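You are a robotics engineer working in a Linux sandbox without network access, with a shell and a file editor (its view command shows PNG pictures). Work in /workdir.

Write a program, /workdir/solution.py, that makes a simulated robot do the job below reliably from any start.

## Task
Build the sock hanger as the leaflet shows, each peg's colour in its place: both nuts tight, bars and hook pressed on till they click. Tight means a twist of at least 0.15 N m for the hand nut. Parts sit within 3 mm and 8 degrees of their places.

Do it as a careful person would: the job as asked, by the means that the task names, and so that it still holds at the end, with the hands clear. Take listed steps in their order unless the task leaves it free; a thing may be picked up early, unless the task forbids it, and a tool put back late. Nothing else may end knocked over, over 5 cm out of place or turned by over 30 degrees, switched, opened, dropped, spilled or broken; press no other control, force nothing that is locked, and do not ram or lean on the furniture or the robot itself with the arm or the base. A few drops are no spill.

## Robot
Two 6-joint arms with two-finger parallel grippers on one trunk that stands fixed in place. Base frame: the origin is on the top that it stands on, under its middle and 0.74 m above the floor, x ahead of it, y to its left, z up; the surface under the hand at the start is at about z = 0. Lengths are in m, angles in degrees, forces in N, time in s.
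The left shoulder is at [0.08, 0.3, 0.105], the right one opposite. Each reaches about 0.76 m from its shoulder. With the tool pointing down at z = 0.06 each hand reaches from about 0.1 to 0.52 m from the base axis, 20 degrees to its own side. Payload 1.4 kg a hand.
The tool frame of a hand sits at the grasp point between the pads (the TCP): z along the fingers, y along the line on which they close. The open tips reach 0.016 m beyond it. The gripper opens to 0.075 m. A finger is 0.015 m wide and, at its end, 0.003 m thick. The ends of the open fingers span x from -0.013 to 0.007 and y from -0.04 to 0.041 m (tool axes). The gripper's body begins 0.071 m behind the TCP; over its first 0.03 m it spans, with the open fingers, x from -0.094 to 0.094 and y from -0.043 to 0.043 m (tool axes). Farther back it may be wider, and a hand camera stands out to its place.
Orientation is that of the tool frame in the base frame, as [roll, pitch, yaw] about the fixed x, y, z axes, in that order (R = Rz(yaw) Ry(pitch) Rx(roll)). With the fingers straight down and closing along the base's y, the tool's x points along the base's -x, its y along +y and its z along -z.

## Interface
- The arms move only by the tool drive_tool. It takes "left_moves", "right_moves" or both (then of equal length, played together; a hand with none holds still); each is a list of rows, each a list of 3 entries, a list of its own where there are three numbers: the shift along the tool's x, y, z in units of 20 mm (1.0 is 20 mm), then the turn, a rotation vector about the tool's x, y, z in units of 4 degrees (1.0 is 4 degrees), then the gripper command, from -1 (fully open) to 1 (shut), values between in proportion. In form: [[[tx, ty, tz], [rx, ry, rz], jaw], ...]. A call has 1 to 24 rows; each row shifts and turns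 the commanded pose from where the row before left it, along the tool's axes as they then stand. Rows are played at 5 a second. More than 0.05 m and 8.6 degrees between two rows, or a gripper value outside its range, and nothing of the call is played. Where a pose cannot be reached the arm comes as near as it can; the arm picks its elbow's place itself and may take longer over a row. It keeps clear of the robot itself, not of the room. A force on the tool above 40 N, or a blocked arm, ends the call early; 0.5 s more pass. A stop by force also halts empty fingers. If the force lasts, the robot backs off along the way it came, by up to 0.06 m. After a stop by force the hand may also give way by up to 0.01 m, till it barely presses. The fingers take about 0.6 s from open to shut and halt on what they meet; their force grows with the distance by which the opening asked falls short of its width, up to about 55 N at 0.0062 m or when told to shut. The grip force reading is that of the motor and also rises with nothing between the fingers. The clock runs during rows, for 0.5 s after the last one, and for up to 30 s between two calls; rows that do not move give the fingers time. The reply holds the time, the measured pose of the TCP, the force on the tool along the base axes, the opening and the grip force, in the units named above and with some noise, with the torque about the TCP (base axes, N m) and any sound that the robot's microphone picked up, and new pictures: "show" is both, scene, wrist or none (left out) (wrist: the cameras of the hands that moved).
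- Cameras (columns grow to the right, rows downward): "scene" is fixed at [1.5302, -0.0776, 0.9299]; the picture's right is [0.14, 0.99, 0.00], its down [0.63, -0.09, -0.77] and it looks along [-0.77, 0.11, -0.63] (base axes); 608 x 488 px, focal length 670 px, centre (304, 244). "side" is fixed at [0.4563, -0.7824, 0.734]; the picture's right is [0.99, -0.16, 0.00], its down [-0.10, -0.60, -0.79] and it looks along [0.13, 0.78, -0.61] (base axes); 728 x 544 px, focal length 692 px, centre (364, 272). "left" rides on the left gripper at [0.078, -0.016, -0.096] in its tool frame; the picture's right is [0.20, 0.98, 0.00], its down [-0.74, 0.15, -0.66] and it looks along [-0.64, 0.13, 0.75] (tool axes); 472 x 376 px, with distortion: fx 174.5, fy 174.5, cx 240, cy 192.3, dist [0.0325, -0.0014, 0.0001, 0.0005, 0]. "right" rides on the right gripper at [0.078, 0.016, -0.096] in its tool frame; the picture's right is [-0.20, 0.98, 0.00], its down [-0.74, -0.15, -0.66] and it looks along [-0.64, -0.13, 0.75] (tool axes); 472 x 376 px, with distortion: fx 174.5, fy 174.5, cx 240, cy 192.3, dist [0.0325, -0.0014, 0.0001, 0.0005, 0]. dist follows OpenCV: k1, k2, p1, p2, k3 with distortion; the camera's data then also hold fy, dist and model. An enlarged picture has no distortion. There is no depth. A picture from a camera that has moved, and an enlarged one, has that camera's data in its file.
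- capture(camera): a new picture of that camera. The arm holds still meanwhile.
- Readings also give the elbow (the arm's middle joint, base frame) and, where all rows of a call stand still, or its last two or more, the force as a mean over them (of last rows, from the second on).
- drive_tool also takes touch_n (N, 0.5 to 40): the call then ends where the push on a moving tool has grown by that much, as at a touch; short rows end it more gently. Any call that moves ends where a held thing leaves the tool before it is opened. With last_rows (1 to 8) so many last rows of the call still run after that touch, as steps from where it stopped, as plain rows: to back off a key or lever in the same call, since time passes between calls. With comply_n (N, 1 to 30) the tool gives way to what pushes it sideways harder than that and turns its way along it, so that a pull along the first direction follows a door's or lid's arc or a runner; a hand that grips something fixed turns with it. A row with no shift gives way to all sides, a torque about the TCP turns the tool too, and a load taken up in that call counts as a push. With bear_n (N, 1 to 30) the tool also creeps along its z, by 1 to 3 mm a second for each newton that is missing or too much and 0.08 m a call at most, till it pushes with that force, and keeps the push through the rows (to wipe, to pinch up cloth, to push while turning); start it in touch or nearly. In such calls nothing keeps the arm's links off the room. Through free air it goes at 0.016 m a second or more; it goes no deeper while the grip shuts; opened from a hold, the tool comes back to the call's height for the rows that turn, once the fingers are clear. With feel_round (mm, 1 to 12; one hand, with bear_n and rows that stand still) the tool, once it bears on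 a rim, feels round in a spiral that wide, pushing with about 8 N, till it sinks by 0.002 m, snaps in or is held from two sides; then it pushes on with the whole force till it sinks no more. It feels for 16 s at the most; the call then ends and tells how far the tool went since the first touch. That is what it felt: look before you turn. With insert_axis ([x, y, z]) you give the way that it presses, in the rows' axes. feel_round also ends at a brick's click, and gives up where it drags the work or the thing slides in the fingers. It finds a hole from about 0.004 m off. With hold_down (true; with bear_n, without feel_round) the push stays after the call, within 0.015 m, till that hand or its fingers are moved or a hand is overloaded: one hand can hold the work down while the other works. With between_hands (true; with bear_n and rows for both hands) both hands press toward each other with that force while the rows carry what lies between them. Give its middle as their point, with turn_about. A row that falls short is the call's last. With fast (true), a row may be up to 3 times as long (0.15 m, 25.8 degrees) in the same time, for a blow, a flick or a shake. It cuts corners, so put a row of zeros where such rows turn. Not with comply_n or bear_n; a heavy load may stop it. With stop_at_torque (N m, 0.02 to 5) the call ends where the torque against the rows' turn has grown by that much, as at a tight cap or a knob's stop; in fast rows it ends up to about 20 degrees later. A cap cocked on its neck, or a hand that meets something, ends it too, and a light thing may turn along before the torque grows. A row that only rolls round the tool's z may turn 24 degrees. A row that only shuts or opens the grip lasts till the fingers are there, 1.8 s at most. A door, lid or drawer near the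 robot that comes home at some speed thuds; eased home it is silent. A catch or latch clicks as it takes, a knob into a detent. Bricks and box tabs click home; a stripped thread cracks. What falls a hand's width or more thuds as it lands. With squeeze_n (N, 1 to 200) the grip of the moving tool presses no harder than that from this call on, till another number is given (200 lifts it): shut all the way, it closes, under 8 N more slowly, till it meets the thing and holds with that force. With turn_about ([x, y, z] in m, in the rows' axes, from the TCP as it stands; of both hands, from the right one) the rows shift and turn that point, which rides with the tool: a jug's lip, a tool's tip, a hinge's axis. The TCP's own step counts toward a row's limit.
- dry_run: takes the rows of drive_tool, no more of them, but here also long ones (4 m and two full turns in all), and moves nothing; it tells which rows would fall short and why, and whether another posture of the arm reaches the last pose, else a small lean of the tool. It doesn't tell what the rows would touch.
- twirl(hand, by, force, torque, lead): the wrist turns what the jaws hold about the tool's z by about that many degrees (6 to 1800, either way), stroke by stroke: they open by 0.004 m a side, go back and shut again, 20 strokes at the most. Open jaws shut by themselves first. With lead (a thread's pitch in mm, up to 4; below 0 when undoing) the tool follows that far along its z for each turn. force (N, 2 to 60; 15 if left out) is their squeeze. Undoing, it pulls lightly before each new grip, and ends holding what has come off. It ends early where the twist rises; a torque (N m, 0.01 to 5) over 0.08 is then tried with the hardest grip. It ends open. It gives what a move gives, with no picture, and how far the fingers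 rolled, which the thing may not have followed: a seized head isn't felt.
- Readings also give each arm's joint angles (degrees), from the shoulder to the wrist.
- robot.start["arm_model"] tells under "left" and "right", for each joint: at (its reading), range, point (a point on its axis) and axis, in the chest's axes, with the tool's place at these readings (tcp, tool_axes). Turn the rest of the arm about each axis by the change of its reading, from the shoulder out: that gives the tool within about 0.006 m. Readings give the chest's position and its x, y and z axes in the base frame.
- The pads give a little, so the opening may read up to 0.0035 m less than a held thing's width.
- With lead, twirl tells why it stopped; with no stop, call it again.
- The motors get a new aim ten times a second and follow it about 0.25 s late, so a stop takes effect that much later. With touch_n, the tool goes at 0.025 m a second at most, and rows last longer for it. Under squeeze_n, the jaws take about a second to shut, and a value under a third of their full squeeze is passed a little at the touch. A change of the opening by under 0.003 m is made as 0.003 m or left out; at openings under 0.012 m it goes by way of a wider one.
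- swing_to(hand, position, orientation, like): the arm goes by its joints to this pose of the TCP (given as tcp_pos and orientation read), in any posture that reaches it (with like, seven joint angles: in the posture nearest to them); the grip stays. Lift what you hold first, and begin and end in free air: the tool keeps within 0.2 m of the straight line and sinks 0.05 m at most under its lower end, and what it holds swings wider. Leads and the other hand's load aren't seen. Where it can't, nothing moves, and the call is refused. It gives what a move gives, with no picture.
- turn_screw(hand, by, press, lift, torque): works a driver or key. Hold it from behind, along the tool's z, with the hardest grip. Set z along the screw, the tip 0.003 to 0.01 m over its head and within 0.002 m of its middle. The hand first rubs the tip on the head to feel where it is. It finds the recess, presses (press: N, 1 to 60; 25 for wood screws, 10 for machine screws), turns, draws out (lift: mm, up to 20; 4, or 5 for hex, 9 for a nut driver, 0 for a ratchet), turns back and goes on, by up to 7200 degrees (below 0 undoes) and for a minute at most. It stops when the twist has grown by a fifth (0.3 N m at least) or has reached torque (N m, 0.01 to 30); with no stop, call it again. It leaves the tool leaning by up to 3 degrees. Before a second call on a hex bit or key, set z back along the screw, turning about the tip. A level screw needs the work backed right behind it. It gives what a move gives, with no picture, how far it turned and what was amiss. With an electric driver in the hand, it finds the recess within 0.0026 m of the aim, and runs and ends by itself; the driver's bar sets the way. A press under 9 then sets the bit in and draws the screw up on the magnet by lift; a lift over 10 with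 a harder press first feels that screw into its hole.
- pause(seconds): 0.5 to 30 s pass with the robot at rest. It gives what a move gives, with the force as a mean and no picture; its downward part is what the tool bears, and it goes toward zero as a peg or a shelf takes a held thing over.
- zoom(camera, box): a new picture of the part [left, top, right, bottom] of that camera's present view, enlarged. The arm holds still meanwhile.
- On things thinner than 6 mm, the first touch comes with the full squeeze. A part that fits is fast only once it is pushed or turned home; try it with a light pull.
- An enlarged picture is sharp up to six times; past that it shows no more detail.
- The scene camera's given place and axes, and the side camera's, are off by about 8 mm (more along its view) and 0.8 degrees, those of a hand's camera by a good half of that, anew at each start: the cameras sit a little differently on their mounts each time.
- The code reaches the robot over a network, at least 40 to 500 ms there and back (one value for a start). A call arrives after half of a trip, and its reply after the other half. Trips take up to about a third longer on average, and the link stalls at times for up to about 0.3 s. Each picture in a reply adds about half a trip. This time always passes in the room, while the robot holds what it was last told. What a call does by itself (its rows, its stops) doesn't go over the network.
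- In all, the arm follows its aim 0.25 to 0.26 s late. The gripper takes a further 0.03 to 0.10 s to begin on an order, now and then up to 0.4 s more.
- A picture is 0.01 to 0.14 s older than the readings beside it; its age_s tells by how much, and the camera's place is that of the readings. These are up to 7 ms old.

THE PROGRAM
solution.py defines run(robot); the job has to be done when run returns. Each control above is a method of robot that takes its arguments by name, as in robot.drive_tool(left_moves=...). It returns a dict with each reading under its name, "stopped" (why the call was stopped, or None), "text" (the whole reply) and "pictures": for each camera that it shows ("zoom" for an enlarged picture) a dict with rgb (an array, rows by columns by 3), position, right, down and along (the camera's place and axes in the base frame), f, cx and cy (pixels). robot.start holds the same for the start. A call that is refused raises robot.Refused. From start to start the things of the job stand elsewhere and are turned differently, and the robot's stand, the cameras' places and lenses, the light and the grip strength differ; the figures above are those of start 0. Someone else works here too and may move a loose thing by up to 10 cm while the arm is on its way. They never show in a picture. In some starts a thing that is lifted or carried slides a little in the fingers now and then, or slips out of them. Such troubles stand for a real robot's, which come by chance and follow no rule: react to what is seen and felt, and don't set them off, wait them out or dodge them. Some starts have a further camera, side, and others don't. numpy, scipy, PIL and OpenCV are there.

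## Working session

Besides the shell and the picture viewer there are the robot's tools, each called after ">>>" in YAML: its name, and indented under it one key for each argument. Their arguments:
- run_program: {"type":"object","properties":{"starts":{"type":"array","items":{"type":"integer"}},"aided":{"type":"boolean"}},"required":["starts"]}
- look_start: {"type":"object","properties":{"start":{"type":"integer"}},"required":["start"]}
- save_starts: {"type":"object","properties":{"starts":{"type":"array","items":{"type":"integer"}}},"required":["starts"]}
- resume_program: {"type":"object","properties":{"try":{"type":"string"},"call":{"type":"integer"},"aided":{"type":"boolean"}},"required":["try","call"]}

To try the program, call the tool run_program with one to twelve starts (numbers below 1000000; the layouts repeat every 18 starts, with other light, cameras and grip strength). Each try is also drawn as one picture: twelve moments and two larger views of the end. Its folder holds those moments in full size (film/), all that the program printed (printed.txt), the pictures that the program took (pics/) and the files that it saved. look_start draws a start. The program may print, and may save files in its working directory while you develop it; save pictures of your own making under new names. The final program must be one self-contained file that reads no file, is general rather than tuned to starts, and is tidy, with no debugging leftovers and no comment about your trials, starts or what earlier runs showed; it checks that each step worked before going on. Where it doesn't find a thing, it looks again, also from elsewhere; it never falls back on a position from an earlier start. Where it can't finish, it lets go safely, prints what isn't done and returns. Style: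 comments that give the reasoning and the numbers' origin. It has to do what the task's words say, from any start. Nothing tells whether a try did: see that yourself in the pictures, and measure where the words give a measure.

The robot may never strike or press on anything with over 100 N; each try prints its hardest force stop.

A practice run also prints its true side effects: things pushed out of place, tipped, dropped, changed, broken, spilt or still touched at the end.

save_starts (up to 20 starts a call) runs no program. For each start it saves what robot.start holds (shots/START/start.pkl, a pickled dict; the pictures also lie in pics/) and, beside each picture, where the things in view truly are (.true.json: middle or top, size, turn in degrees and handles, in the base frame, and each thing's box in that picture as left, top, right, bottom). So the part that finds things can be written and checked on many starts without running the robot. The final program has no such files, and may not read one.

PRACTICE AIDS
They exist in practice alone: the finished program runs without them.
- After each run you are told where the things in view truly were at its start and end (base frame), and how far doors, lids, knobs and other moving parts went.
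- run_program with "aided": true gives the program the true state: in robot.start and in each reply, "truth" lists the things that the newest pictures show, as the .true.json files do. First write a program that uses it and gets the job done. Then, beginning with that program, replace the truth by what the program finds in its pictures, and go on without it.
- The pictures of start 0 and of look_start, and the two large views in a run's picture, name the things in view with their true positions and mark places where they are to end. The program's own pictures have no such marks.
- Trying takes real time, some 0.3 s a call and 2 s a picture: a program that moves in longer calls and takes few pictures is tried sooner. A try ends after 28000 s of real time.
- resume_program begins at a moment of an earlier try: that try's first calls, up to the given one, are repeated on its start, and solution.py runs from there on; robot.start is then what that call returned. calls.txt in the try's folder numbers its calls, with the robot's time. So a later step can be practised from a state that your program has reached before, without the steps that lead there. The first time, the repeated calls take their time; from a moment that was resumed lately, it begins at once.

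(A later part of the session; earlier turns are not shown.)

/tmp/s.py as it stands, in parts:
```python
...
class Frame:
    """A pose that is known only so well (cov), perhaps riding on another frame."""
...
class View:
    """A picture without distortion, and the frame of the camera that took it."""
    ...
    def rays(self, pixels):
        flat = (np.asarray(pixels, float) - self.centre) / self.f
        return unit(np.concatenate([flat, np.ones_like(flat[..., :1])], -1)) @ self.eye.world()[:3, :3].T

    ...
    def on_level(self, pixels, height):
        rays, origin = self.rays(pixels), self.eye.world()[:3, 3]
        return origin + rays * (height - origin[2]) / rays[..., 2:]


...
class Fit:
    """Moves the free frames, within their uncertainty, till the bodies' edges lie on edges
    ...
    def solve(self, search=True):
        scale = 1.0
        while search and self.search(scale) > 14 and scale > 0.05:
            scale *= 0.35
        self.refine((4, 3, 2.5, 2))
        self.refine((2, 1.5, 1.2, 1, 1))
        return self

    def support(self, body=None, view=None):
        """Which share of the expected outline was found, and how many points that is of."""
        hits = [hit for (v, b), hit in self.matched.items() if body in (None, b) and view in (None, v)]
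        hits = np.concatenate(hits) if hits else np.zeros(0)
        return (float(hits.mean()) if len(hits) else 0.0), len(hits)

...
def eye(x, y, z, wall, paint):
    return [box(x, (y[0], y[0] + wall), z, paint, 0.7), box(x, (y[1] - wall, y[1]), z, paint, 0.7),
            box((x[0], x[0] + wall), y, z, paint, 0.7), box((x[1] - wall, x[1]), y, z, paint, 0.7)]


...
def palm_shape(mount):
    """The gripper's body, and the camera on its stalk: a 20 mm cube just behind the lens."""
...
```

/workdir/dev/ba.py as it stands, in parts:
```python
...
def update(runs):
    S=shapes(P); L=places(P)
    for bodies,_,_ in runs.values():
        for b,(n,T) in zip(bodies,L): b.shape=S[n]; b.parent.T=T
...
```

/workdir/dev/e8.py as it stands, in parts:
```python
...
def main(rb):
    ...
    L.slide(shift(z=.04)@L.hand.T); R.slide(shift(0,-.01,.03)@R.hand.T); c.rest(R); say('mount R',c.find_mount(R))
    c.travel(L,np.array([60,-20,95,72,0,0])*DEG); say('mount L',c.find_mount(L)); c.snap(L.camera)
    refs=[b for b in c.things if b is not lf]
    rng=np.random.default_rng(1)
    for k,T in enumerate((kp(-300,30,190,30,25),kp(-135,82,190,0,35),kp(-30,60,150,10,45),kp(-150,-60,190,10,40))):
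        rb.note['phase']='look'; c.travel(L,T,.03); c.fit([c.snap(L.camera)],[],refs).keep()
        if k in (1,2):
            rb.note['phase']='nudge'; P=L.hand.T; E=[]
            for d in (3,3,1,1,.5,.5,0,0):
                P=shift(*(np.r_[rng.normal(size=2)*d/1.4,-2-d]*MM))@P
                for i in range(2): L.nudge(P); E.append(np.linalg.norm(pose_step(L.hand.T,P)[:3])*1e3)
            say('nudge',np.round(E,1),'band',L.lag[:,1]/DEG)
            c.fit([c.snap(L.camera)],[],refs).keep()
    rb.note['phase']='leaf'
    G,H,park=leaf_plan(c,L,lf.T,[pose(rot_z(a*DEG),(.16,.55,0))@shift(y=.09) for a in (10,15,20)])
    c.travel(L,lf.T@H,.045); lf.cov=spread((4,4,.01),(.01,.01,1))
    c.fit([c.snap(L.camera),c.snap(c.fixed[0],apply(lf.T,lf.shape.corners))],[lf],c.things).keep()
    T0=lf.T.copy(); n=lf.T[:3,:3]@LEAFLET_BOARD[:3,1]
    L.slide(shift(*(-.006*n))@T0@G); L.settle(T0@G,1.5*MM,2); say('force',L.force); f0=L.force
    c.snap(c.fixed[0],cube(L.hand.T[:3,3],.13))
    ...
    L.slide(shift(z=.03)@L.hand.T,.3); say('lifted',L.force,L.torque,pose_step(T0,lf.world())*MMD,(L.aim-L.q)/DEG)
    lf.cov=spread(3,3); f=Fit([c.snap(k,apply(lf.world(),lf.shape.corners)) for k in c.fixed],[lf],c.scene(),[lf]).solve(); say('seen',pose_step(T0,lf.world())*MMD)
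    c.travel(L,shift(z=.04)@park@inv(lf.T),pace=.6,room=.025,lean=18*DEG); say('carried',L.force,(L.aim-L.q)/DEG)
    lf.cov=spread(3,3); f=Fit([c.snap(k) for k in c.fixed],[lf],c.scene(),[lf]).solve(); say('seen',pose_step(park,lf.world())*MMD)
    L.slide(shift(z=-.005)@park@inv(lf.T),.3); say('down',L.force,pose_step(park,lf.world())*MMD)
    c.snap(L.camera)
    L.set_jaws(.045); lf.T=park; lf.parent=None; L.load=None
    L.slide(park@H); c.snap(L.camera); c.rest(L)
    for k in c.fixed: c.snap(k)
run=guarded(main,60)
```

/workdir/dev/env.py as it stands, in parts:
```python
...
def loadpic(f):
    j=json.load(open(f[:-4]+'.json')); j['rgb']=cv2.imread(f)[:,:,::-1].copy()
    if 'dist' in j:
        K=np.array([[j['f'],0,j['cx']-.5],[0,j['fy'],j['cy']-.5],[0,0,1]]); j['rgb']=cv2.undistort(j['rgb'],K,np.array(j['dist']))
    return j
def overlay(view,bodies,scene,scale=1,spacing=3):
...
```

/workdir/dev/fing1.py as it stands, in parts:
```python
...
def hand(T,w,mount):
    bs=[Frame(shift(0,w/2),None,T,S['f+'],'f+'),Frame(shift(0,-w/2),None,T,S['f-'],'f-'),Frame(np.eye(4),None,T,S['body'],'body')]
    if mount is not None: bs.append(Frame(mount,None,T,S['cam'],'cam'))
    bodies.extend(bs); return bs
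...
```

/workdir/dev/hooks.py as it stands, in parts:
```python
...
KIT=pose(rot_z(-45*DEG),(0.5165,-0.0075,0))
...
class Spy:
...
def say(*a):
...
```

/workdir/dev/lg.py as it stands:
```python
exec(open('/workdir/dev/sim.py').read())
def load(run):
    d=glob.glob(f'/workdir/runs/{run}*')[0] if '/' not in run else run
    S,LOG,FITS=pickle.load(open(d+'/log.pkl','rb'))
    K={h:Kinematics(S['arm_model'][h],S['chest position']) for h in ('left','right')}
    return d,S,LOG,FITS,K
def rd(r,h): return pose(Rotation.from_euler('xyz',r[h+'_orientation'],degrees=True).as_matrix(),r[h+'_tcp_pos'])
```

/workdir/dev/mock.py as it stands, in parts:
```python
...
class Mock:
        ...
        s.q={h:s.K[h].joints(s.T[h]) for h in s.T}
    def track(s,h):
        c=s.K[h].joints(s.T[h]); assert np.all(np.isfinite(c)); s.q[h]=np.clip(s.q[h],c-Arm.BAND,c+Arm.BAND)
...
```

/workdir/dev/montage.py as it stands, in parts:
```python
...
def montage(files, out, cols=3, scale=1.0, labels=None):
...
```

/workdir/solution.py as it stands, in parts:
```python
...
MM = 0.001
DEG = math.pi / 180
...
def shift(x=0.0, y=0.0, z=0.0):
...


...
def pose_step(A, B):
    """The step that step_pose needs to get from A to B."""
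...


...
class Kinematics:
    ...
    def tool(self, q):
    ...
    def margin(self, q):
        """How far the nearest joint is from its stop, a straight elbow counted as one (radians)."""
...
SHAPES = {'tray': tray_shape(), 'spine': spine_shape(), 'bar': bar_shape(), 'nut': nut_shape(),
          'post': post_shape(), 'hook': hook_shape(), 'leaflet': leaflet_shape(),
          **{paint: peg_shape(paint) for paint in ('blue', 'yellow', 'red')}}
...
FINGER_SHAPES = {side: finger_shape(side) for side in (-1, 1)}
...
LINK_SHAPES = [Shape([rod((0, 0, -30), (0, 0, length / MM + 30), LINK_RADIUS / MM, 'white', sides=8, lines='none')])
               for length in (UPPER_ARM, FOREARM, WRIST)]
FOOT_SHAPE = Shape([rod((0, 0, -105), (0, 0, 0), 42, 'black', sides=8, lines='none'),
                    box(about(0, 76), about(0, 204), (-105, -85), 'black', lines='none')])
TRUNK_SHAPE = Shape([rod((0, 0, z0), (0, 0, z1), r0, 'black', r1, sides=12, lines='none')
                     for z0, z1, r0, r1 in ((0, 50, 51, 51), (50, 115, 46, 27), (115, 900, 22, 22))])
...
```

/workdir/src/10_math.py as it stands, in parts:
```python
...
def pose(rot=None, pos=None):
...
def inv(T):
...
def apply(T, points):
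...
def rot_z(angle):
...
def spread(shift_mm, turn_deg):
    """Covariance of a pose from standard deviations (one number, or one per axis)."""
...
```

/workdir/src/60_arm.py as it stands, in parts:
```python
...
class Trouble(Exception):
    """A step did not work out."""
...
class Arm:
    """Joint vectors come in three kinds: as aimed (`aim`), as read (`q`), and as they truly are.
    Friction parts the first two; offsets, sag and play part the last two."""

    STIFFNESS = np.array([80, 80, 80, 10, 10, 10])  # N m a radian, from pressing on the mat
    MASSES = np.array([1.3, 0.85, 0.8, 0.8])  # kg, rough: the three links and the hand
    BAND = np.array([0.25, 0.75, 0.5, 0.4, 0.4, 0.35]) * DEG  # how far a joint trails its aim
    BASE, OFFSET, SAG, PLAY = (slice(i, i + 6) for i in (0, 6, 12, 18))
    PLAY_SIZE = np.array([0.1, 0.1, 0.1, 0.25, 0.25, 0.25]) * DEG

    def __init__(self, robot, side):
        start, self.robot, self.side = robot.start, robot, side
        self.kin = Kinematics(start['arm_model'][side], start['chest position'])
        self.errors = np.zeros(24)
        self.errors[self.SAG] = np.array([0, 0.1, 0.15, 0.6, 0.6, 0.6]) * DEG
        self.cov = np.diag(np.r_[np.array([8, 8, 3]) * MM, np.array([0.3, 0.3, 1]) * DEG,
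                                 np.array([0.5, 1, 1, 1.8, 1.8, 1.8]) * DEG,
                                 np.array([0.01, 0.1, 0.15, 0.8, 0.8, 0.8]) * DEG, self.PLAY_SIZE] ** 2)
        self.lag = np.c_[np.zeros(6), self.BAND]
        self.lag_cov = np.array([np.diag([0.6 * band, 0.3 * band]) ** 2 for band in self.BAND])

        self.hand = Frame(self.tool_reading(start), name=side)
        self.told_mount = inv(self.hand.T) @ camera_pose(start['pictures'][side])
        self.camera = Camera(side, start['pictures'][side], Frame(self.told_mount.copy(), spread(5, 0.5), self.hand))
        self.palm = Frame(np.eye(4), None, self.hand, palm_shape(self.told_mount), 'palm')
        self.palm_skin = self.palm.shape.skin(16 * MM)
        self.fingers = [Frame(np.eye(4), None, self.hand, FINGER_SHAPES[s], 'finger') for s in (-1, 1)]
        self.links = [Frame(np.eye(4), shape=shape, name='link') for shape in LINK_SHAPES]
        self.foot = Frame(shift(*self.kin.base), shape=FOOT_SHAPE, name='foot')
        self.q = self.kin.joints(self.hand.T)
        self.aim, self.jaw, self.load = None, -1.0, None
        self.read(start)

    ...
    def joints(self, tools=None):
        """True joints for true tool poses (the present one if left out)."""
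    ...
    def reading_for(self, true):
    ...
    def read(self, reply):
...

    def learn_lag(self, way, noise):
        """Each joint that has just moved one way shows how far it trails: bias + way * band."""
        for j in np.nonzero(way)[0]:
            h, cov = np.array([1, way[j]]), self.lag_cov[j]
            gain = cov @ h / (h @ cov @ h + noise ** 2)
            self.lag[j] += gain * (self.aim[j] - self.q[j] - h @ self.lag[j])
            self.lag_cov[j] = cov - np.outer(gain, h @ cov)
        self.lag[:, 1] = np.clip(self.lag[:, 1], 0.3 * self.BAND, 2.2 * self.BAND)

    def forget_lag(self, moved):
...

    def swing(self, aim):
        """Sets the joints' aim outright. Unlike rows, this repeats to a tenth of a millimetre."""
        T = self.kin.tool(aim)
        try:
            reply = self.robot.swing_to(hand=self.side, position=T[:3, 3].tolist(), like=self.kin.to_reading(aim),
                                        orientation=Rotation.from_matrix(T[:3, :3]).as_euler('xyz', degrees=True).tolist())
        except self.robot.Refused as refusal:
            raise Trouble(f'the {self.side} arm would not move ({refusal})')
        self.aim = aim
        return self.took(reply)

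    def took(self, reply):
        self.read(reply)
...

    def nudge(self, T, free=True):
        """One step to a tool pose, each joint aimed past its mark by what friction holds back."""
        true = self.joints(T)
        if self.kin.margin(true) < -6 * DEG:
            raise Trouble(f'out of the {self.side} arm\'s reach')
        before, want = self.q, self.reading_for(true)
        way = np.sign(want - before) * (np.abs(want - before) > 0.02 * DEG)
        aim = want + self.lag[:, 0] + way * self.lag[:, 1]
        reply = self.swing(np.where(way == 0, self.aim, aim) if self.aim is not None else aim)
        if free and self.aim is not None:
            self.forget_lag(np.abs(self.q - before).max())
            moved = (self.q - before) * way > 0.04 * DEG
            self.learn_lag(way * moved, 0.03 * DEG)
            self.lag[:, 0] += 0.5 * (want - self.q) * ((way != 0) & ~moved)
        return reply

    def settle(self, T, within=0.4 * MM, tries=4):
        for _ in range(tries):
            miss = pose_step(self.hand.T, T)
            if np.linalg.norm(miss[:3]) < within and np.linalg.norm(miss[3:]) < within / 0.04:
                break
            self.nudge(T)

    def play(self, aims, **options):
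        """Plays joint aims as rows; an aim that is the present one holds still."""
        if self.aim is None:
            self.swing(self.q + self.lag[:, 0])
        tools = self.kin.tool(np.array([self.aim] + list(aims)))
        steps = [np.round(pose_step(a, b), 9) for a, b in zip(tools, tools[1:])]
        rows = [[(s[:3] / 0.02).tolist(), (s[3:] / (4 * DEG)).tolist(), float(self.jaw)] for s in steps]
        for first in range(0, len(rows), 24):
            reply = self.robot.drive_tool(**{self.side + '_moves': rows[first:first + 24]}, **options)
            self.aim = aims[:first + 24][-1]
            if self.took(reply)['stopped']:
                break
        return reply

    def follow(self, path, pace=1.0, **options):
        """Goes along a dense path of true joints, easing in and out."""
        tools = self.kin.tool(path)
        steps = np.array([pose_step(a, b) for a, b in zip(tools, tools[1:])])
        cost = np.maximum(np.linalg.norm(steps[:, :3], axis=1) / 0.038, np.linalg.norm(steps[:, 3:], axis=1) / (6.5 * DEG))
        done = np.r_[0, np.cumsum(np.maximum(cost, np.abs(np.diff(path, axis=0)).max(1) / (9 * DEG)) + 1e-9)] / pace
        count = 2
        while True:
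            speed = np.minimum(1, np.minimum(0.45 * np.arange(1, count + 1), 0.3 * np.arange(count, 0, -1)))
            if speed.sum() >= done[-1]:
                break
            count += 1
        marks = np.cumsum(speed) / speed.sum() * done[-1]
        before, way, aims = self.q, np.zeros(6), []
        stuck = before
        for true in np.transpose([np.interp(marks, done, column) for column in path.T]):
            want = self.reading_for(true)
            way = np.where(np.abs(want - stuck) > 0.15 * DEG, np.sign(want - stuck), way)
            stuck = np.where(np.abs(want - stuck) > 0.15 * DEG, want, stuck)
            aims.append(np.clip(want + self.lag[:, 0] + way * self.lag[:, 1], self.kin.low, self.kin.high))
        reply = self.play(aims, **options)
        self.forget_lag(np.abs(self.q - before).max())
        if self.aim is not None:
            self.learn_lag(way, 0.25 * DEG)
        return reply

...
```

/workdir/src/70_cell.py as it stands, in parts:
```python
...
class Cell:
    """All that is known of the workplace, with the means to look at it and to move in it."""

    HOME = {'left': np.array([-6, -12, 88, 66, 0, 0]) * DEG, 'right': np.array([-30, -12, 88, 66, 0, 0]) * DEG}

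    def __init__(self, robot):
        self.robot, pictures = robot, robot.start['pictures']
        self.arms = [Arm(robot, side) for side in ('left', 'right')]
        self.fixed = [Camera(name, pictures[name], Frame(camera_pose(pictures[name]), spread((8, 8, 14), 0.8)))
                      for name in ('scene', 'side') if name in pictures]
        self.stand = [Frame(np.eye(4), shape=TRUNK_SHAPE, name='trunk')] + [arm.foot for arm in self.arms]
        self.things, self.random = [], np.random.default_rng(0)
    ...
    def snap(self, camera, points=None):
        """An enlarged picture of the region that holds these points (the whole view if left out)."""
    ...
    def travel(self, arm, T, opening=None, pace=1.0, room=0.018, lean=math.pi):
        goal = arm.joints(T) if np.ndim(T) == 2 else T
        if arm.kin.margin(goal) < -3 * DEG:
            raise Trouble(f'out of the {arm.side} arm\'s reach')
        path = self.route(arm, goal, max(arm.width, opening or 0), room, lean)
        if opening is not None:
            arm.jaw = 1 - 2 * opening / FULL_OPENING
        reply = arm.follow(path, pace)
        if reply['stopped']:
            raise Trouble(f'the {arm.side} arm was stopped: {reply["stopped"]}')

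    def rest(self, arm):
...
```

```bash
cd /workdir; python3 - <<'E'
s=open('src/60_arm.py').read()
s=s.replace("""    BAND = np.array([0.25, 0.75, 0.5, 0.4, 0.4, 0.35]) * DEG  # how far a joint trails its aim
""","""    BAND = np.array([0.23, 0.85, 0.45, 0.48, 0.38, 0.3]) * DEG  # how far a joint trails its aim
    SCATTER = np.array([0.1, 0.13, 0.4, 0.38, 0.1, 0.1]) * DEG  # how much that differs from move to move
""")
s=s.replace("np.diag([0.6 * band, 0.3 * band]) ** 2","np.diag([0.3 * band, 0.25 * band]) ** 2")
i=s.index("    def learn_lag"); j=s.index("    def swing(")
s=s[:i]+'''    def learn_lag(self, before, way):
        """Each joint that was sent one way shows how far it trails: bias + way * band."""
        drift = min(1.0, 0.003 + np.abs(self.q - before).max() / (60 * DEG))
        for j in range(6):
            cov = self.lag_cov[j] = self.lag_cov[j] + drift * np.diag([0.2, 0.1]) ** 2 * self.BAND[j] ** 2
            if way[j] and self.aim is not None:
                h = np.array([1, way[j]])
                gain = cov @ h / (h @ cov @ h + self.SCATTER[j] ** 2)
                self.lag[j] += gain * np.clip(self.aim[j] - self.q[j] - h @ self.lag[j], -3 * self.SCATTER[j], 3 * self.SCATTER[j])
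                self.lag_cov[j] = cov - np.outer(gain, h @ cov)
        self.lag = np.clip(self.lag, np.outer(self.BAND, (-2, 0.4)), np.outer(self.BAND, (2, 2.2)))

'''+s[j:]
s=s.replace('''"""Sets the joints' aim outright. Unlike rows, this repeats to a tenth of a millimetre."""''','''"""Sets the joints' aim outright, whatever it was before."""''')
i=s.index("    def nudge"); j=s.index("    def play(")
s=s[:i]+'''    def nudge(self, T, free=True):
        """One step to a tool pose, each joint aimed past its mark by what friction holds back.
        A joint that is right already is aimed at its place, where friction keeps it."""
        true = self.joints(T)
        if self.kin.margin(true) < -6 * DEG:
            raise Trouble(f'out of the {self.side} arm\\'s reach')
        before, want = self.q, self.reading_for(true)
        way = np.sign(want - before) * (np.abs(want - before) > 0.3 * self.SCATTER)
        reply = self.swing(want + self.lag[:, 0] + way * self.lag[:, 1])
        self.learn_lag(before, way * free)
        return reply

    def settle(self, T, within=0.7 * MM, tries=4):
        """Nudges till the TCP is this close to a pose; in height three times that will do."""
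        for _ in range(tries):
            miss = (T[:3, 3] - self.hand.T[:3, 3]) * (1, 1, 1 / 3)
            if np.linalg.norm(miss) < within and np.linalg.norm(pose_step(self.hand.T, T)[3:]) < within / 0.04:
                break
            self.nudge(T)

'''+s[j:]
s=s.replace('''        self.forget_lag(np.abs(self.q - before).max())
        if self.aim is not None:
            self.learn_lag(way, 0.25 * DEG)
''','''        self.learn_lag(before, way * free)
''').replace("def follow(self, path, pace=1.0, **options):","def follow(self, path, pace=1.0, free=True, **options):")
s=s.replace('''        if reply['stopped']:
            self.aim = None  # a stop leaves the aim somewhere unknown
''','''        if reply['stopped'] or any(key.startswith(self.side + ' hand out of reach') for key in reply):
            self.aim = None  # the robot has changed the aim, and doesn't tell to what
''').replace("""            if self.took(reply)['stopped']:
                break""","""            self.took(reply)
            if self.aim is None:
                break""")
open('src/60_arm.py','w').write(s)
s=open('src/70_cell.py').read()
s=s.replace("'right': np.array([-30, -12, 88, 66, 0, 0]) * DEG}","'right': np.array([-55, 20, 50, 60, 0, 0]) * DEG}")
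open('src/70_cell.py','w').write(s)
s=open('dev/e8.py').read()
s=s.replace("for d in (3,3,1,1,.5,.5,0,0):","for d in (3,1,1,.5,.5,0,0):").replace("P=shift(*(np.r_[rng.normal(size=2)*d/1.4,-2-d]*MM))@P","P=shift(*(np.r_[rng.normal(size=2)*d/1.4,-4]*MM))@P").replace("for i in range(2): L.nudge(P); E.append(np.linalg.norm(pose_step(L.hand.T,P)[:3])*1e3)","L.nudge(P); E.append((P-L.hand.T)[:3,3]*1e3)").replace("say('nudge',np.round(E,1),","say('nudge',np.round(E,1).T,")
s=s.replace("    for k in c.fixed: c.snap(k)\nrun=","    for k in c.fixed: c.snap(k)\n    checkpoint(c,'parked')\nrun=")
open('dev/e8.py','w').write(s)
E
cat >> dev/hooks.py <<'E'
import io,base64,zlib
def _shared():
    d={'shape:'+k:v for k,v in SHAPES.items()}; d.update({'fs%d'%k:v for k,v in FINGER_SHAPES.items()}); d.update({'ls%d'%k:v for k,v in enumerate(LINK_SHAPES)})
    d.update(foot=FOOT_SHAPE,trunk=TRUNK_SHAPE,robot=Spy.me); d.update({'cls:'+k:v for k,v in globals().items() if isinstance(v,type) and v.__module__==Cell.__module__}); return d
def checkpoint(c,name):
    ids={id(v):k for k,v in _shared().items()}
    class P(pickle.Pickler):
        def persistent_id(s,o): return ids.get(id(o))
    f=io.BytesIO(); P(f,4).dump((Spy.me.n,c)); open(f'cp_{name}.pkl','wb').write(zlib.compress(f.getvalue())); say('checkpoint',name)
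def restore(rb):
    sh=_shared()
    class U(pickle.Unpickler):
        def persistent_load(s,k): return sh[k]
    rb.n,c=U(io.BytesIO(zlib.decompress(base64.b64decode(CHECKPOINT)))).load(); rb.cell=c
    if hasattr(rb.r,'adopt'): rb.r.adopt(c)
    return c
E
cat > dev/build.sh <<'E'
#!/bin/bash
# build.sh [experiment.py [checkpoint.pkl]]
cd /workdir
if [ -n "$1" ]; then cat src/*.py dev/hooks.py "$1" > solution.py; else cat src/*.py > solution.py; fi
if [ -n "$2" ]; then echo "CHECKPOINT='$(base64 -w0 $2)'" >> solution.py; fi
E
python3 - <<'E'
s=open('/workdir/dev/mock.py').read()
s=s.replace("    def track(s,h):","    def adopt(s,c):\n        for a in c.arms: s.q[a.side]=a.q.copy(); s.T[a.side]=a.kin.tool(a.q if a.aim is None else a.aim); s.w[a.side]=a.width\n    def track(s,h):")
open('/workdir/dev/mock.py','w').write(s)
E
dev/build.sh dev/e8.py; python3 dev/mock.py 2 | tail -4; ls -la /tmp/cp_parked.pkl
```

```text
[54 65s] seen [-0.07  0.06 39.92 -0.01  0.01  0.01]
[55 68s] down [-0.4  0.9 -0.3] [-0.07  0.03 -5.01  0.    0.01  0.01]
[62 75s] checkpoint parked
mock ok: calls 62 pictures 22 time 75 cpu 3.5
-rw-r--r-- 1 agent agent 16961 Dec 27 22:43 /tmp/cp_parked.pkl
```

>>> run_program:
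  starts: [2]

```text
start 2: the program ran to its end; ended at 79 s after 63 calls; force stops 0; side effects: peg airer leaflet is still touched; picture: runs/013_start2/film.png
truly, at the start (base frame, m): hanging peg middle [0.387, 0.187, 0.055], turned 135.0 degrees; hanging peg middle [0.29, 0.089, 0.055], turned 135.0 degrees; hanging peg middle [0.324, 0.185, 0.055], turned 135.0 degrees; hanging peg middle [0.42, 0.219, 0.055], turned 135.0 degrees; hanging peg middle [0.322, 0.122, 0.055], turned 135.0 degrees; hanging peg middle [0.356, 0.218, 0.055], turned 135.0 degrees; hanging peg middle [0.259, 0.12, 0.055], turned 135.0 degrees; hanging peg middle [0.355, 0.154, 0.055], turned 135.0 degrees; hanging peg middle [0.389, 0.25, 0.055], turned 135.0 degrees; hanging peg middle [0.291, 0.153, 0.055], turned 135.0 degrees; hanger post middle [0.318, 0.269, 0.038], turned -135.0 degrees; cross bar middle [0.761, -0.252, 0.027], turned 135.0 degrees; cross bar middle [0.732, -0.223, 0.027], turned 135.0 degrees; cross bar middle [0.703, -0.194, 0.027], turned 135.0 degrees; cross bar middle [0.674, -0.165, 0.027], turned 135.0 degrees; hand nut middle [0.608, 0.042, 0.019], turned 135.0 degrees
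truly, at the end (base frame, m): hanging peg middle [0.387, 0.187, 0.055], turned 135.0 degrees; hanging peg middle [0.29, 0.089, 0.055], turned 135.0 degrees; hanging peg middle [0.324, 0.185, 0.055], turned 135.0 degrees; hanging peg middle [0.42, 0.219, 0.055], turned 135.0 degrees; hanging peg middle [0.322, 0.122, 0.055], turned 135.0 degrees; hanging peg middle [0.356, 0.218, 0.055], turned 135.0 degrees; hanging peg middle [0.259, 0.12, 0.055], turned 135.0 degrees; hanging peg middle [0.355, 0.154, 0.055], turned 135.0 degrees; hanging peg middle [0.389, 0.25, 0.055], turned 135.0 degrees; hanging peg middle [0.291, 0.153, 0.055], turned 135.0 degrees; hanger post middle [0.318, 0.269, 0.038], turned -135.0 degrees; cross bar middle [0.761, -0.252, 0.027], turned 135.0 degrees; cross bar middle [0.732, -0.223, 0.027], turned 135.0 degrees; cross bar middle [0.703, -0.194, 0.027], turned 135.0 degrees; cross bar middle [0.674, -0.165, 0.027], turned 135.0 degrees; hand nut middle [0.608, 0.042, 0.019], turned 135.0 degrees
[0 0s] fit 0 0.87/548 cam:7.6,0.1 cpu0.2
[0 0s] fit 1 0.95/711 cam:7.1,0.4 cpu0.2
[0 0s] leaflet 0.89 [ -79.61 -175.83    0.     -0.     -0.      7.3 ]
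[7 10s] fit 2 0.91/135 cam:12.2,0.5 cpu0.0
[9 11s] fit 3 0.90/154 cam:0.5,0.2 cpu0.0
[9 11s] mount R True
[12 16s] fit 4 0.99/138 cam:4.9,0.6 cpu0.0
[14 17s] fit 5 0.94/161 cam:0.0,0.3 cpu0.0
[14 17s] mount L True
[17 21s] fit 6 0.89/489 left:2.4,2.4 cpu0.2
[19 24s] fit 7 0.91/208 left:3.7,0.4 cpu0.0
[26 30s] nudge [[ 0.1  0.5  0.  -0.1  0.5  0.1  0.6]
 [-0.3  0.8 -0.5  1.4 -0.3  0.3  0.9]
 [-0.1  1.8  0.4  1.7  0.9  0.5 -0.3]] band [0.16 0.75 0.49 0.57 0.36 0.2 ]
[27 30s] fit 8 0.89/215 left:1.8,0.2 cpu0.0
[29 32s] fit 9 0.84/212 left:2.0,0.3 cpu0.0
[36 38s] nudge [[-0.7  0.  -0.1  0.7  0.2  0.1 -0.8]
 [-1.2  0.4 -0.8  0.3 -0.6  1.1 -0.7]
 [ 0.9  0.1  0.9  1.6  0.9 -1.4 -1.8]] band [0.13 0.81 0.46 0.59 0.32 0.2 ]
[37 38s] fit 10 0.81/216 left:2.4,0.1 cpu0.1
[39 41s] fit 11 0.85/214 left:2.9,0.3 cpu0.1
[39 41s] leaf grip (11.75, 65, 0, 1)
[42 46s] fit 12 0.96/561 left:6.5,0.6 cam:6.8,0.3 leaflet:0.8,0.2(0.97/291) cpu0.1
[45 50s] force [-0.1 -1.8 -0.5]
[47 52s] width 0.0028 [ 0.  -4.2  0.2]
[48 54s] lifted [ 0.2  6.1 -7.5] [-0.15  0.07  0.01] [-7.49  1.91 16.91  1.06  1.96 -0.45] [ 0.04 -0.14 -1.4   0.08 -0.85  0.6 ]
[50 54s] fit 13 0.84/421 leaflet:3.0,0.5(0.84/421) cpu0.1
[50 54s] seen [-4.68  1.05 16.25  0.62  1.81 -0.41]
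[53 68s] carried [ 2.6 -0.9  6.3] [ 0.79  0.69  0.63 -0.59 -0.72  3.86]
[55 68s] fit 14 0.92/153 leaflet:20.3,4.4(0.92/153) cpu0.1
[55 68s] seen [ -9.62 -35.08  29.58  -5.45   2.7    1.08]
[56 71s] down [-2.4 -4.  32.6] [ 8.82  6.84 44.75  3.39 -2.61  1.18]
[63 79s] checkpoint parked
```

View /workdir/runs/013_start2/film.png

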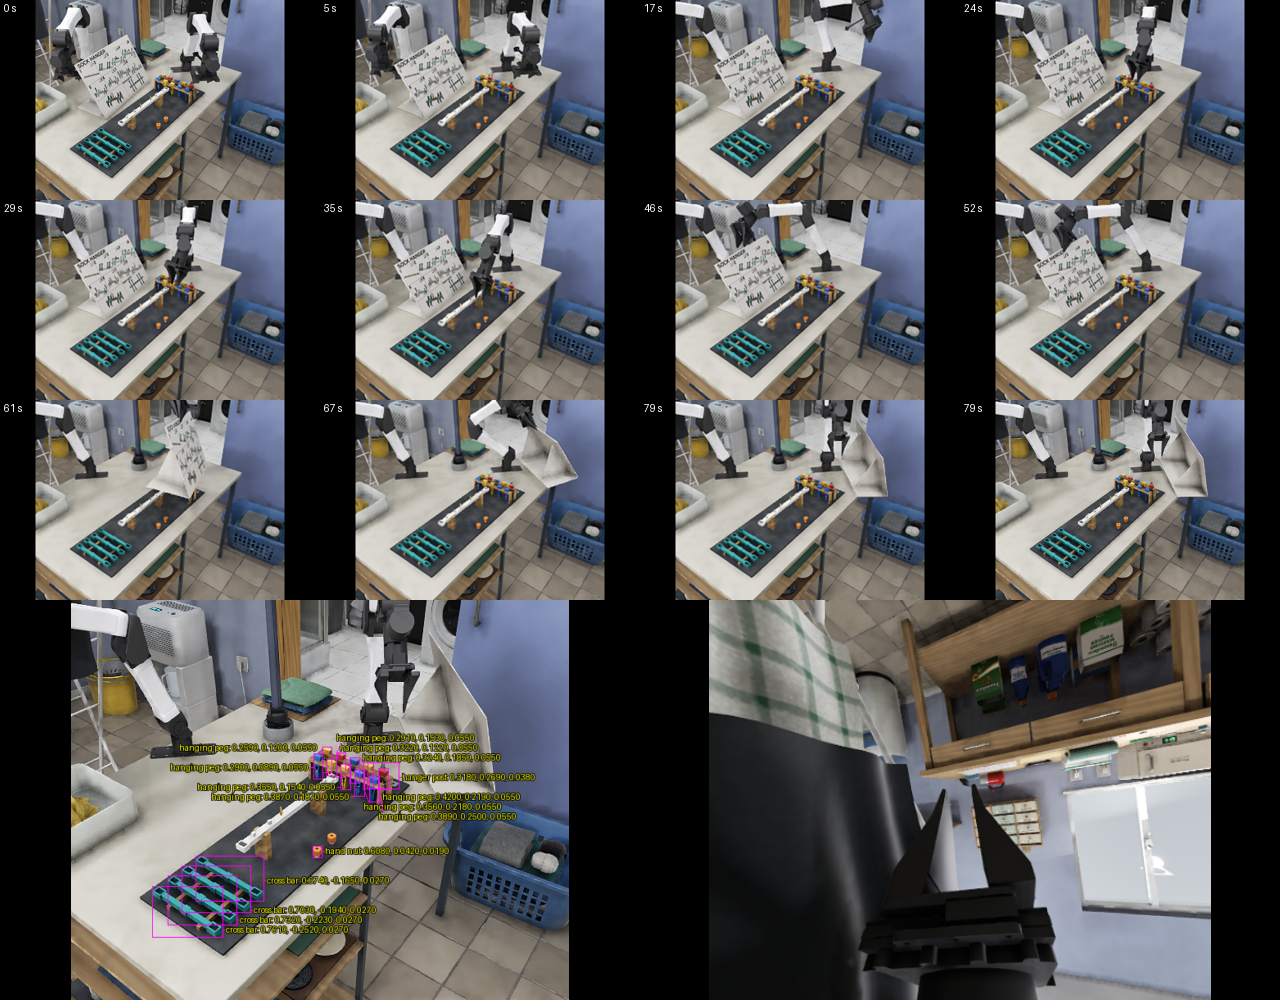

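```bash
cd /workdir; ls runs/013_start2/pics | tr '\n' ' '; tail -22 runs/013_start2/calls.txt | cut -c1-160
```

```text
000_left.json 000_left.png 000_right.json 000_right.png 000_scene.json 000_scene.png 000_side.json 000_side.png 008_zoom.json 008_zoom.png 011_zoom.json 011_zoom.png 014_zoom.json 014_zoom.png 017_zoom.json 017_zoom.png 018_zoom.json 018_zoom.png 020_zoom.json 020_zoom.png 023_zoom.json 023_zoom.png 032_zoom.json 032_zoom.png 034_zoom.json 034_zoom.png 043_zoom.json 043_zoom.png 046_zoom.json 046_zoom.png 048_zoom.json 048_zoom.png 049_zoom.json 049_zoom.png 054_zoom.json 054_zoom.png 058_zoom.json 058_zoom.png 059_zoom.json 059_zoom.png 065_zoom.json 065_zoom.png 066_zoom.json 066_zoom.png 068_zoom.json 068_zoom.png 072_zoom.json 072_zoom.png 075_zoom.json 075_zoom.png 076_zoom.json 076_zoom.png 42 46.1 s zoom
43 48.1 s drive_tool
44 49.0 s swing_to
45 49.9 s swing_to
46 50.0 s zoom
47 51.5 s drive_tool
48 53.6 s drive_tool
49 53.8 s zoom
50 54.0 s zoom
51 61.2 s drive_tool
52 66.7 s drive_tool
53 68.3 s drive_tool
54 68.5 s zoom
55 68.7 s zoom
56 71.1 s drive_tool
57 71.3 s zoom
58 72.4 s drive_tool
59 74.8 s drive_tool
60 74.9 s zoom
61 78.9 s drive_tool
62 79.0 s zoom
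63 79.2 s zoom
```

```bash
cd /workdir; cat dev/montage.py | head -20; python3 - <<'E'
exec(open('dev/env.py').read())
d='runs/013_start2/pics/'
ims=[cv2.imread(d+f'{n}_zoom.png') for n in ('018','065','068','075')]
montage([cv2.resize(i,(608,488)) for i in ims],'view/a.png',2,1,['018','065','068','075'])
E
```

```text
import sys, cv2, numpy as np
def montage(files, out, cols=3, scale=1.0, labels=None):
    ims=[cv2.imread(f) if isinstance(f,str) else f for f in files]
    h=max(i.shape[0] for i in ims); w=max(i.shape[1] for i in ims)
    rows=(len(ims)+cols-1)//cols
    M=np.zeros((rows*h,cols*w,3),np.uint8)
    for k,i in enumerate(ims):
        i=i.copy()
        lab = labels[k] if labels else (files[k].split('/')[-1] if isinstance(files[k],str) else str(k))
        cv2.putText(i,lab,(4,14),cv2.FONT_HERSHEY_SIMPLEX,0.5,(0,255,255),1,cv2.LINE_AA)
        M[(k//cols)*h:(k//cols)*h+i.shape[0],(k%cols)*w:(k%cols)*w+i.shape[1]]=i
    if scale!=1: M=cv2.resize(M,None,fx=scale,fy=scale,interpolation=cv2.INTER_AREA if scale<1 else cv2.INTER_CUBIC)
    cv2.imwrite(out,M)
if __name__=='__main__':
    montage(sys.argv[4:],sys.argv[1],int(sys.argv[2]),float(sys.argv[3]))
```

View /workdir/view/a.png

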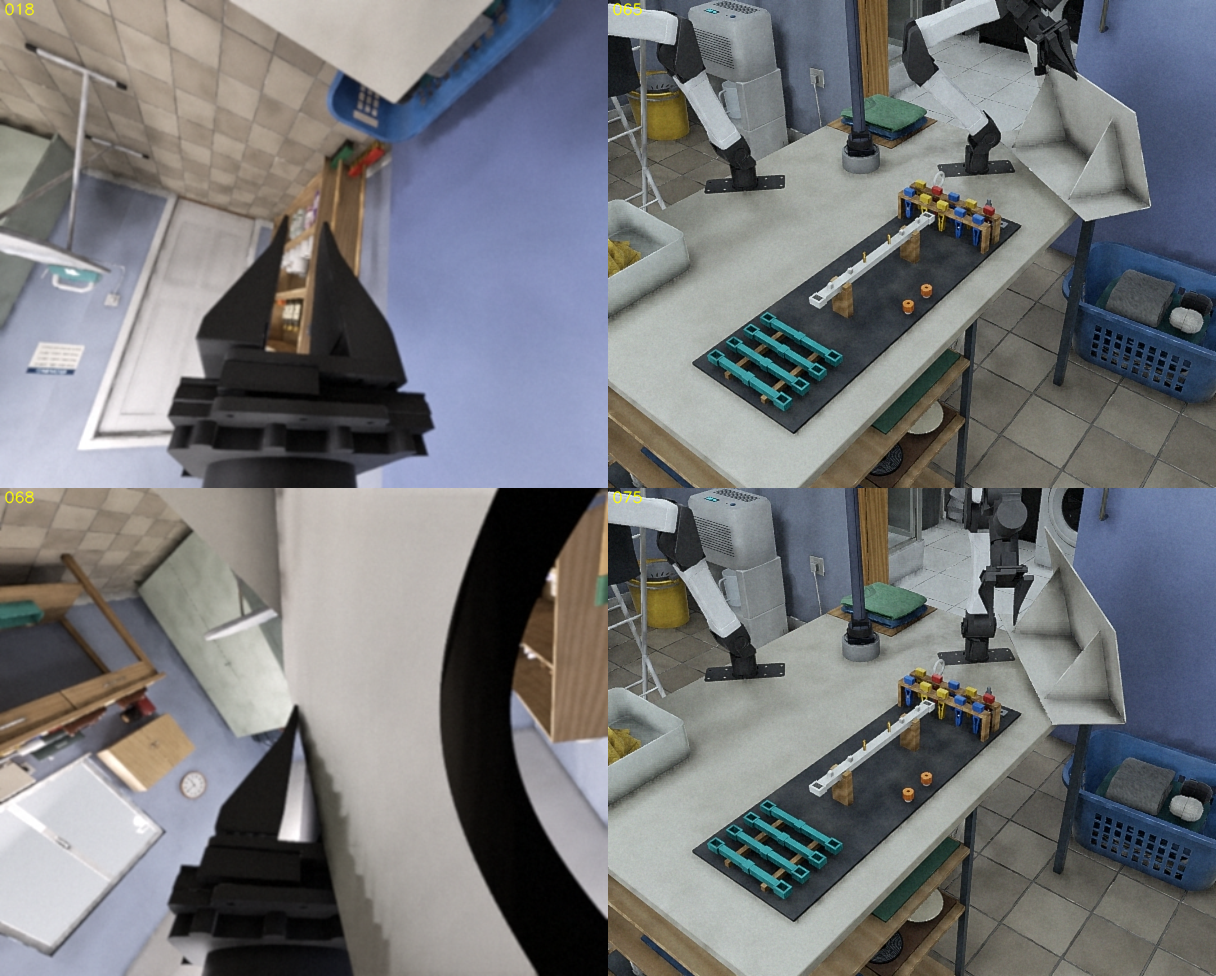

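```bash
cd /workdir; cat >> dev/lg.py <<'E'
def picfiles(d,LOG):
    """call number -> zoom file"""
    fs=sorted(glob.glob(d+'/pics/*_zoom.png'),key=lambda f:int(os.path.basename(f).split('_')[0])); ns=[e[0] for e in LOG if e[1]=='zoom']
    return dict(zip(ns,fs[len(fs)-len(ns):]))
ALL=dict(SHAPES,trunk=TRUNK_SHAPE,foot=FOOT_SHAPE)
def fitscene(F):
    out=[];nf=nl=0
    for name,T,shown,free in F['bodies']:
        if name=='finger': sh=FINGER_SHAPES[(-1,1)[nf%2]]; nf+=1
        elif name=='link': sh=LINK_SHAPES[nl%3]; nl+=1
        elif name=='palm': sh=palm_shape(pose(pos=(.078,0,-.096)))
        else: sh=ALL[name]
        b=Frame(T,None,None,sh,name); b.shown=shown; out.append(b)
    return out
def fitviews(d,LOG,F):
    pf=picfiles(d,LOG); return [View(loadpic(pf[call]),Frame(E)) for call,pic,E in F['views'] if call in pf]
def showfit(d,LOG,F,scale=1,only=None):
    S=fitscene(F); return [overlay(v,[b for b in S if (b.shown if only is None else b.name in only)],S,scale,5) for v in fitviews(d,LOG,F)]
E
python3 - <<'E'
exec(open('/workdir/dev/lg.py').read())
d,S,LOG,FITS,K=load('013')
F=FITS[14]; ims=showfit(d,LOG,F,2)
print(F['free'][0][1])
E=F['views'][0][2]; v=View(loadpic(d+'/pics/075_zoom.png'),Frame(E)); Sc=fitscene(F)
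park=pose(rot_z(15*DEG),(.16,.55,0))@shift(y=.09); lf=Frame(park,None,None,SHAPES['leaflet'])
im2=overlay(v,[lf],[lf],2,5)
montage([ims[0][0:520,650:1200],im2[0:520,650:1200],cv2.resize(cv2.imread(d+'/pics/066_zoom.png'),(696,520))],'view/a.png',3,1,['hover','parked','side'])
for n,name,kw,r,note in LOG[46:62]:
    if 'left_tcp_pos' in r: print(n,name,r['left_tcp_pos'],r['left_joint angles'],r['left_wrist_force'],r['left_wrist_torque'],r['left_grip_width'],[l for l in r['text'].split('\n') if 'sound' in l or 'reach' in l])
E
```

```text
[[ 0.96 -0.28  0.02  0.14]
 [ 0.27  0.96  0.1   0.6 ]
 [-0.05 -0.09  0.99  0.03]
 [ 0.    0.    0.    1.  ]]
47 drive_tool [0.2346, -0.1932, 0.2732] [85.7, 29.7, 0.0, 57.5, 37.9, 145.7, 0.2] [0.0, -4.2, 0.2] [-0.1, -0.18, 0.0] 0.0028 []
48 drive_tool [0.2328, -0.1958, 0.287] [85.8, 34.3, 0.0, 45.4, 47.9, 144.8, 0.7] [0.2, 6.1, -7.5] [-0.15, 0.07, 0.01] 0.0028 []
51 drive_tool [0.4035, 0.1682, 0.4699] [30.2, -9.9, 0.0, 66.0, 44.5, 104.7, -22.9] [1.2, -1.3, -1.6] [-0.13, 0.07, 0.03] 0.0028 []
52 drive_tool [0.1743, 0.4275, 0.3275] [-85.5, -55.0, 0.0, 108.5, 68.3, 38.7, -70.4] [0.3, -0.9, -0.7] [-0.3, -0.02, -0.03] 0.0028 []
53 drive_tool [0.1676, 0.493, 0.3043] [-94.0, -41.4, 0.0, 110.0, 64.5, 31.3, -71.6] [2.6, -0.9, 6.3] [-0.86, 0.37, 0.16] 0.0028 []
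56 drive_tool [0.1622, 0.4929, 0.2978] [-100.2, -49.0, 0.0, 120.3, 54.9, 23.9, -74.4] [-2.4, -4.0, 32.6] [-4.12, 3.67, 0.42] 0.0086 []
58 drive_tool [0.1612, 0.5065, 0.2819] [-100.0, -48.5, 0.0, 124.9, 50.8, 23.4, -81.8] [-1.6, 1.6, 7.1] [-0.08, 0.29, -0.01] 0.0452 []
59 drive_tool [0.169, 0.4901, 0.2891] [-97.6, -43.9, 0.0, 116.6, 60.1, 25.3, -66.3] [0.3, 0.0, 1.3] [0.02, 0.11, -0.04] 0.0448 []
61 drive_tool [0.3694, 0.2702, 0.2718] [6.8, -12.5, 0.0, 88.2, 63.1, 92.2, -0.7] [-1.0, 0.4, -1.5] [0.02, 0.0, -0.03] 0.0448 []
```

View /workdir/view/a.png

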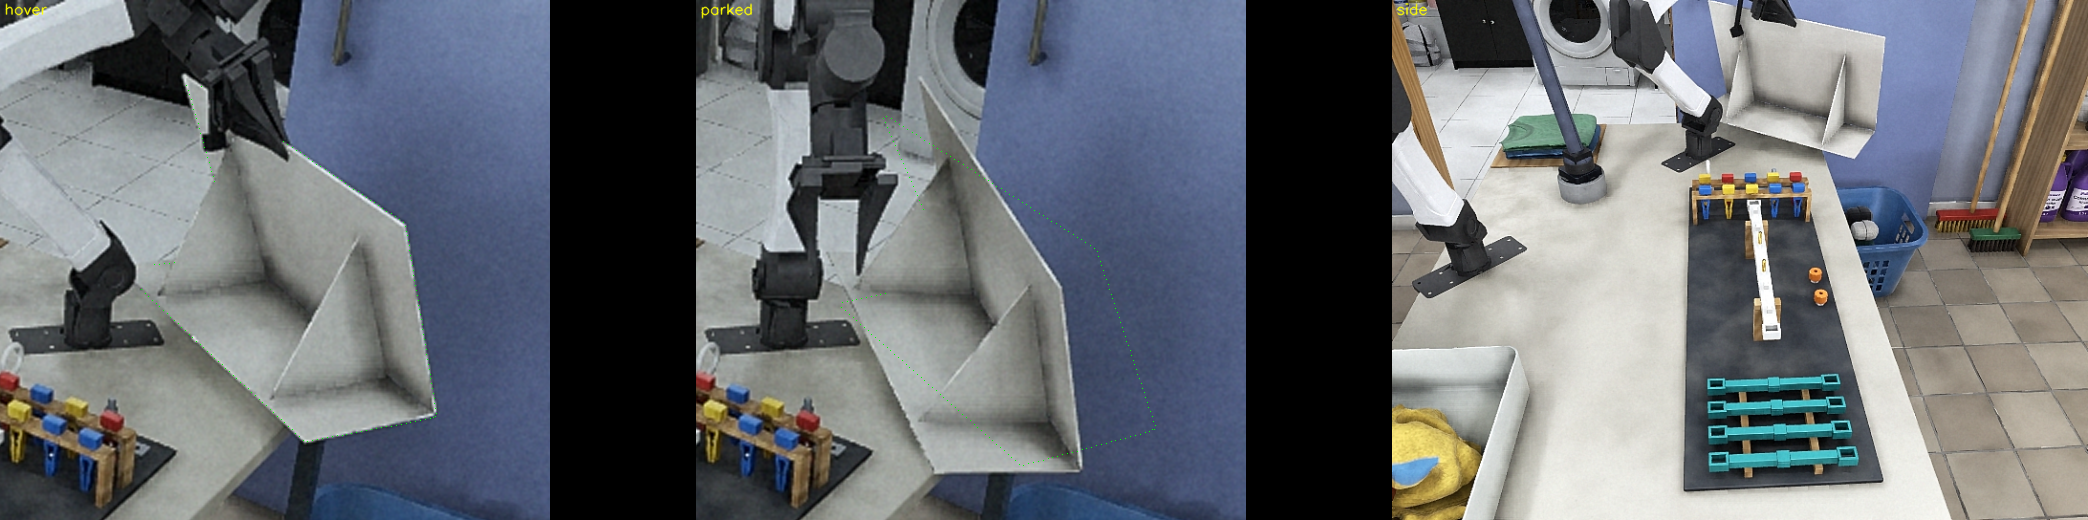

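```bash
cd /workdir; python3 - <<'E'
exec(open('/workdir/dev/lg.py').read())
d,S,LOG,FITS,K=load('013'); F=FITS[14]
Vs=fitviews(d,LOG,F); sc,sd=Vs
print(sd.size,sd.f)
im=cv2.imread(d+'/pics/076_zoom.png'); print(im.shape)
k=im.shape[1]/696
kit=lambda p:(apply(inv(KIT),p)*1e3).round()
for px in ((1935-1392,218),(2015-1392,240),(1905-1392,200)): print('floor',px,kit(sd.on_level(np.array(px)*k,-.74)))
# jamb: vertical edge seen in both
for px in ((471,100),(474,10)): r=sc.rays(np.array(px,float)*sc.size[0]/608); print('scene ray',kit(sc.eye.T[:3,3]),kit(sc.eye.T[:3,3]+r*1.7),kit(sc.eye.T[:3,3]+r*2.2))
for px in ((1680-1392,60),(1677-1392,10)): r=sd.rays(np.array(px,float)*k); print('side ray',kit(sd.eye.T[:3,3]),kit(sd.eye.T[:3,3]+r*1.5),kit(sd.eye.T[:3,3]+r*2.2))
# parked pose
V=[View(loadpic(d+f'/pics/{n}_zoom.png'),v.eye) for n,v in zip(('075','076'),Vs)]
best=None
for a in (-4,0,4):
  for y in (.53,.55):
    lf=Frame(pose(rot_z(a*DEG),(.16,y,0))@shift(y=.09),spread(10,3),None,SHAPES['leaflet']); f=Fit(V,[lf],[lf],[lf]).solve()
    if best is None or f.support()[0]>best[0]: best=(f.support()[0],lf)
lf=best[1]; print(best[0],pose_step(np.eye(4),lf.T)*MMD,apply(lf.T,[(-.21,-.191,0),(.21,-.191,0),(-.21,0,0),(.21,0,0)]))
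montage([overlay(V[1],[lf],[lf],2,5)[0:400,400:1200]],'view/a.png',1,1,['parked'])
E
```

```text
[728 544] 634.2
(544, 728, 3)
floor (543, 218) [-1327.   883.  -740.]
floor (623, 240) [-1150.  1159.  -740.]
floor (513, 200) [-1477.   793.  -740.]
scene ray [813. 691. 877.] [-641.  109.  216.] [-1069.   -62.    21.]
scene ray [813. 691. 877.] [-694.   60.  408.] [-1138.  -126.   270.]
side ray [801. -83. 697.] [-615. -142.  205.] [-1276.  -169.   -24.]
side ray [801. -83. 697.] [-647. -144.  309.] [-1322.  -172.   128.]
0.8901098901098901 [165.14 578.41   6.62 -10.07  10.05   4.66] [[-0.02  0.38  0.08]
 [ 0.39  0.4   0.  ]
 [-0.04  0.56  0.04]
 [ 0.37  0.59 -0.03]]
```

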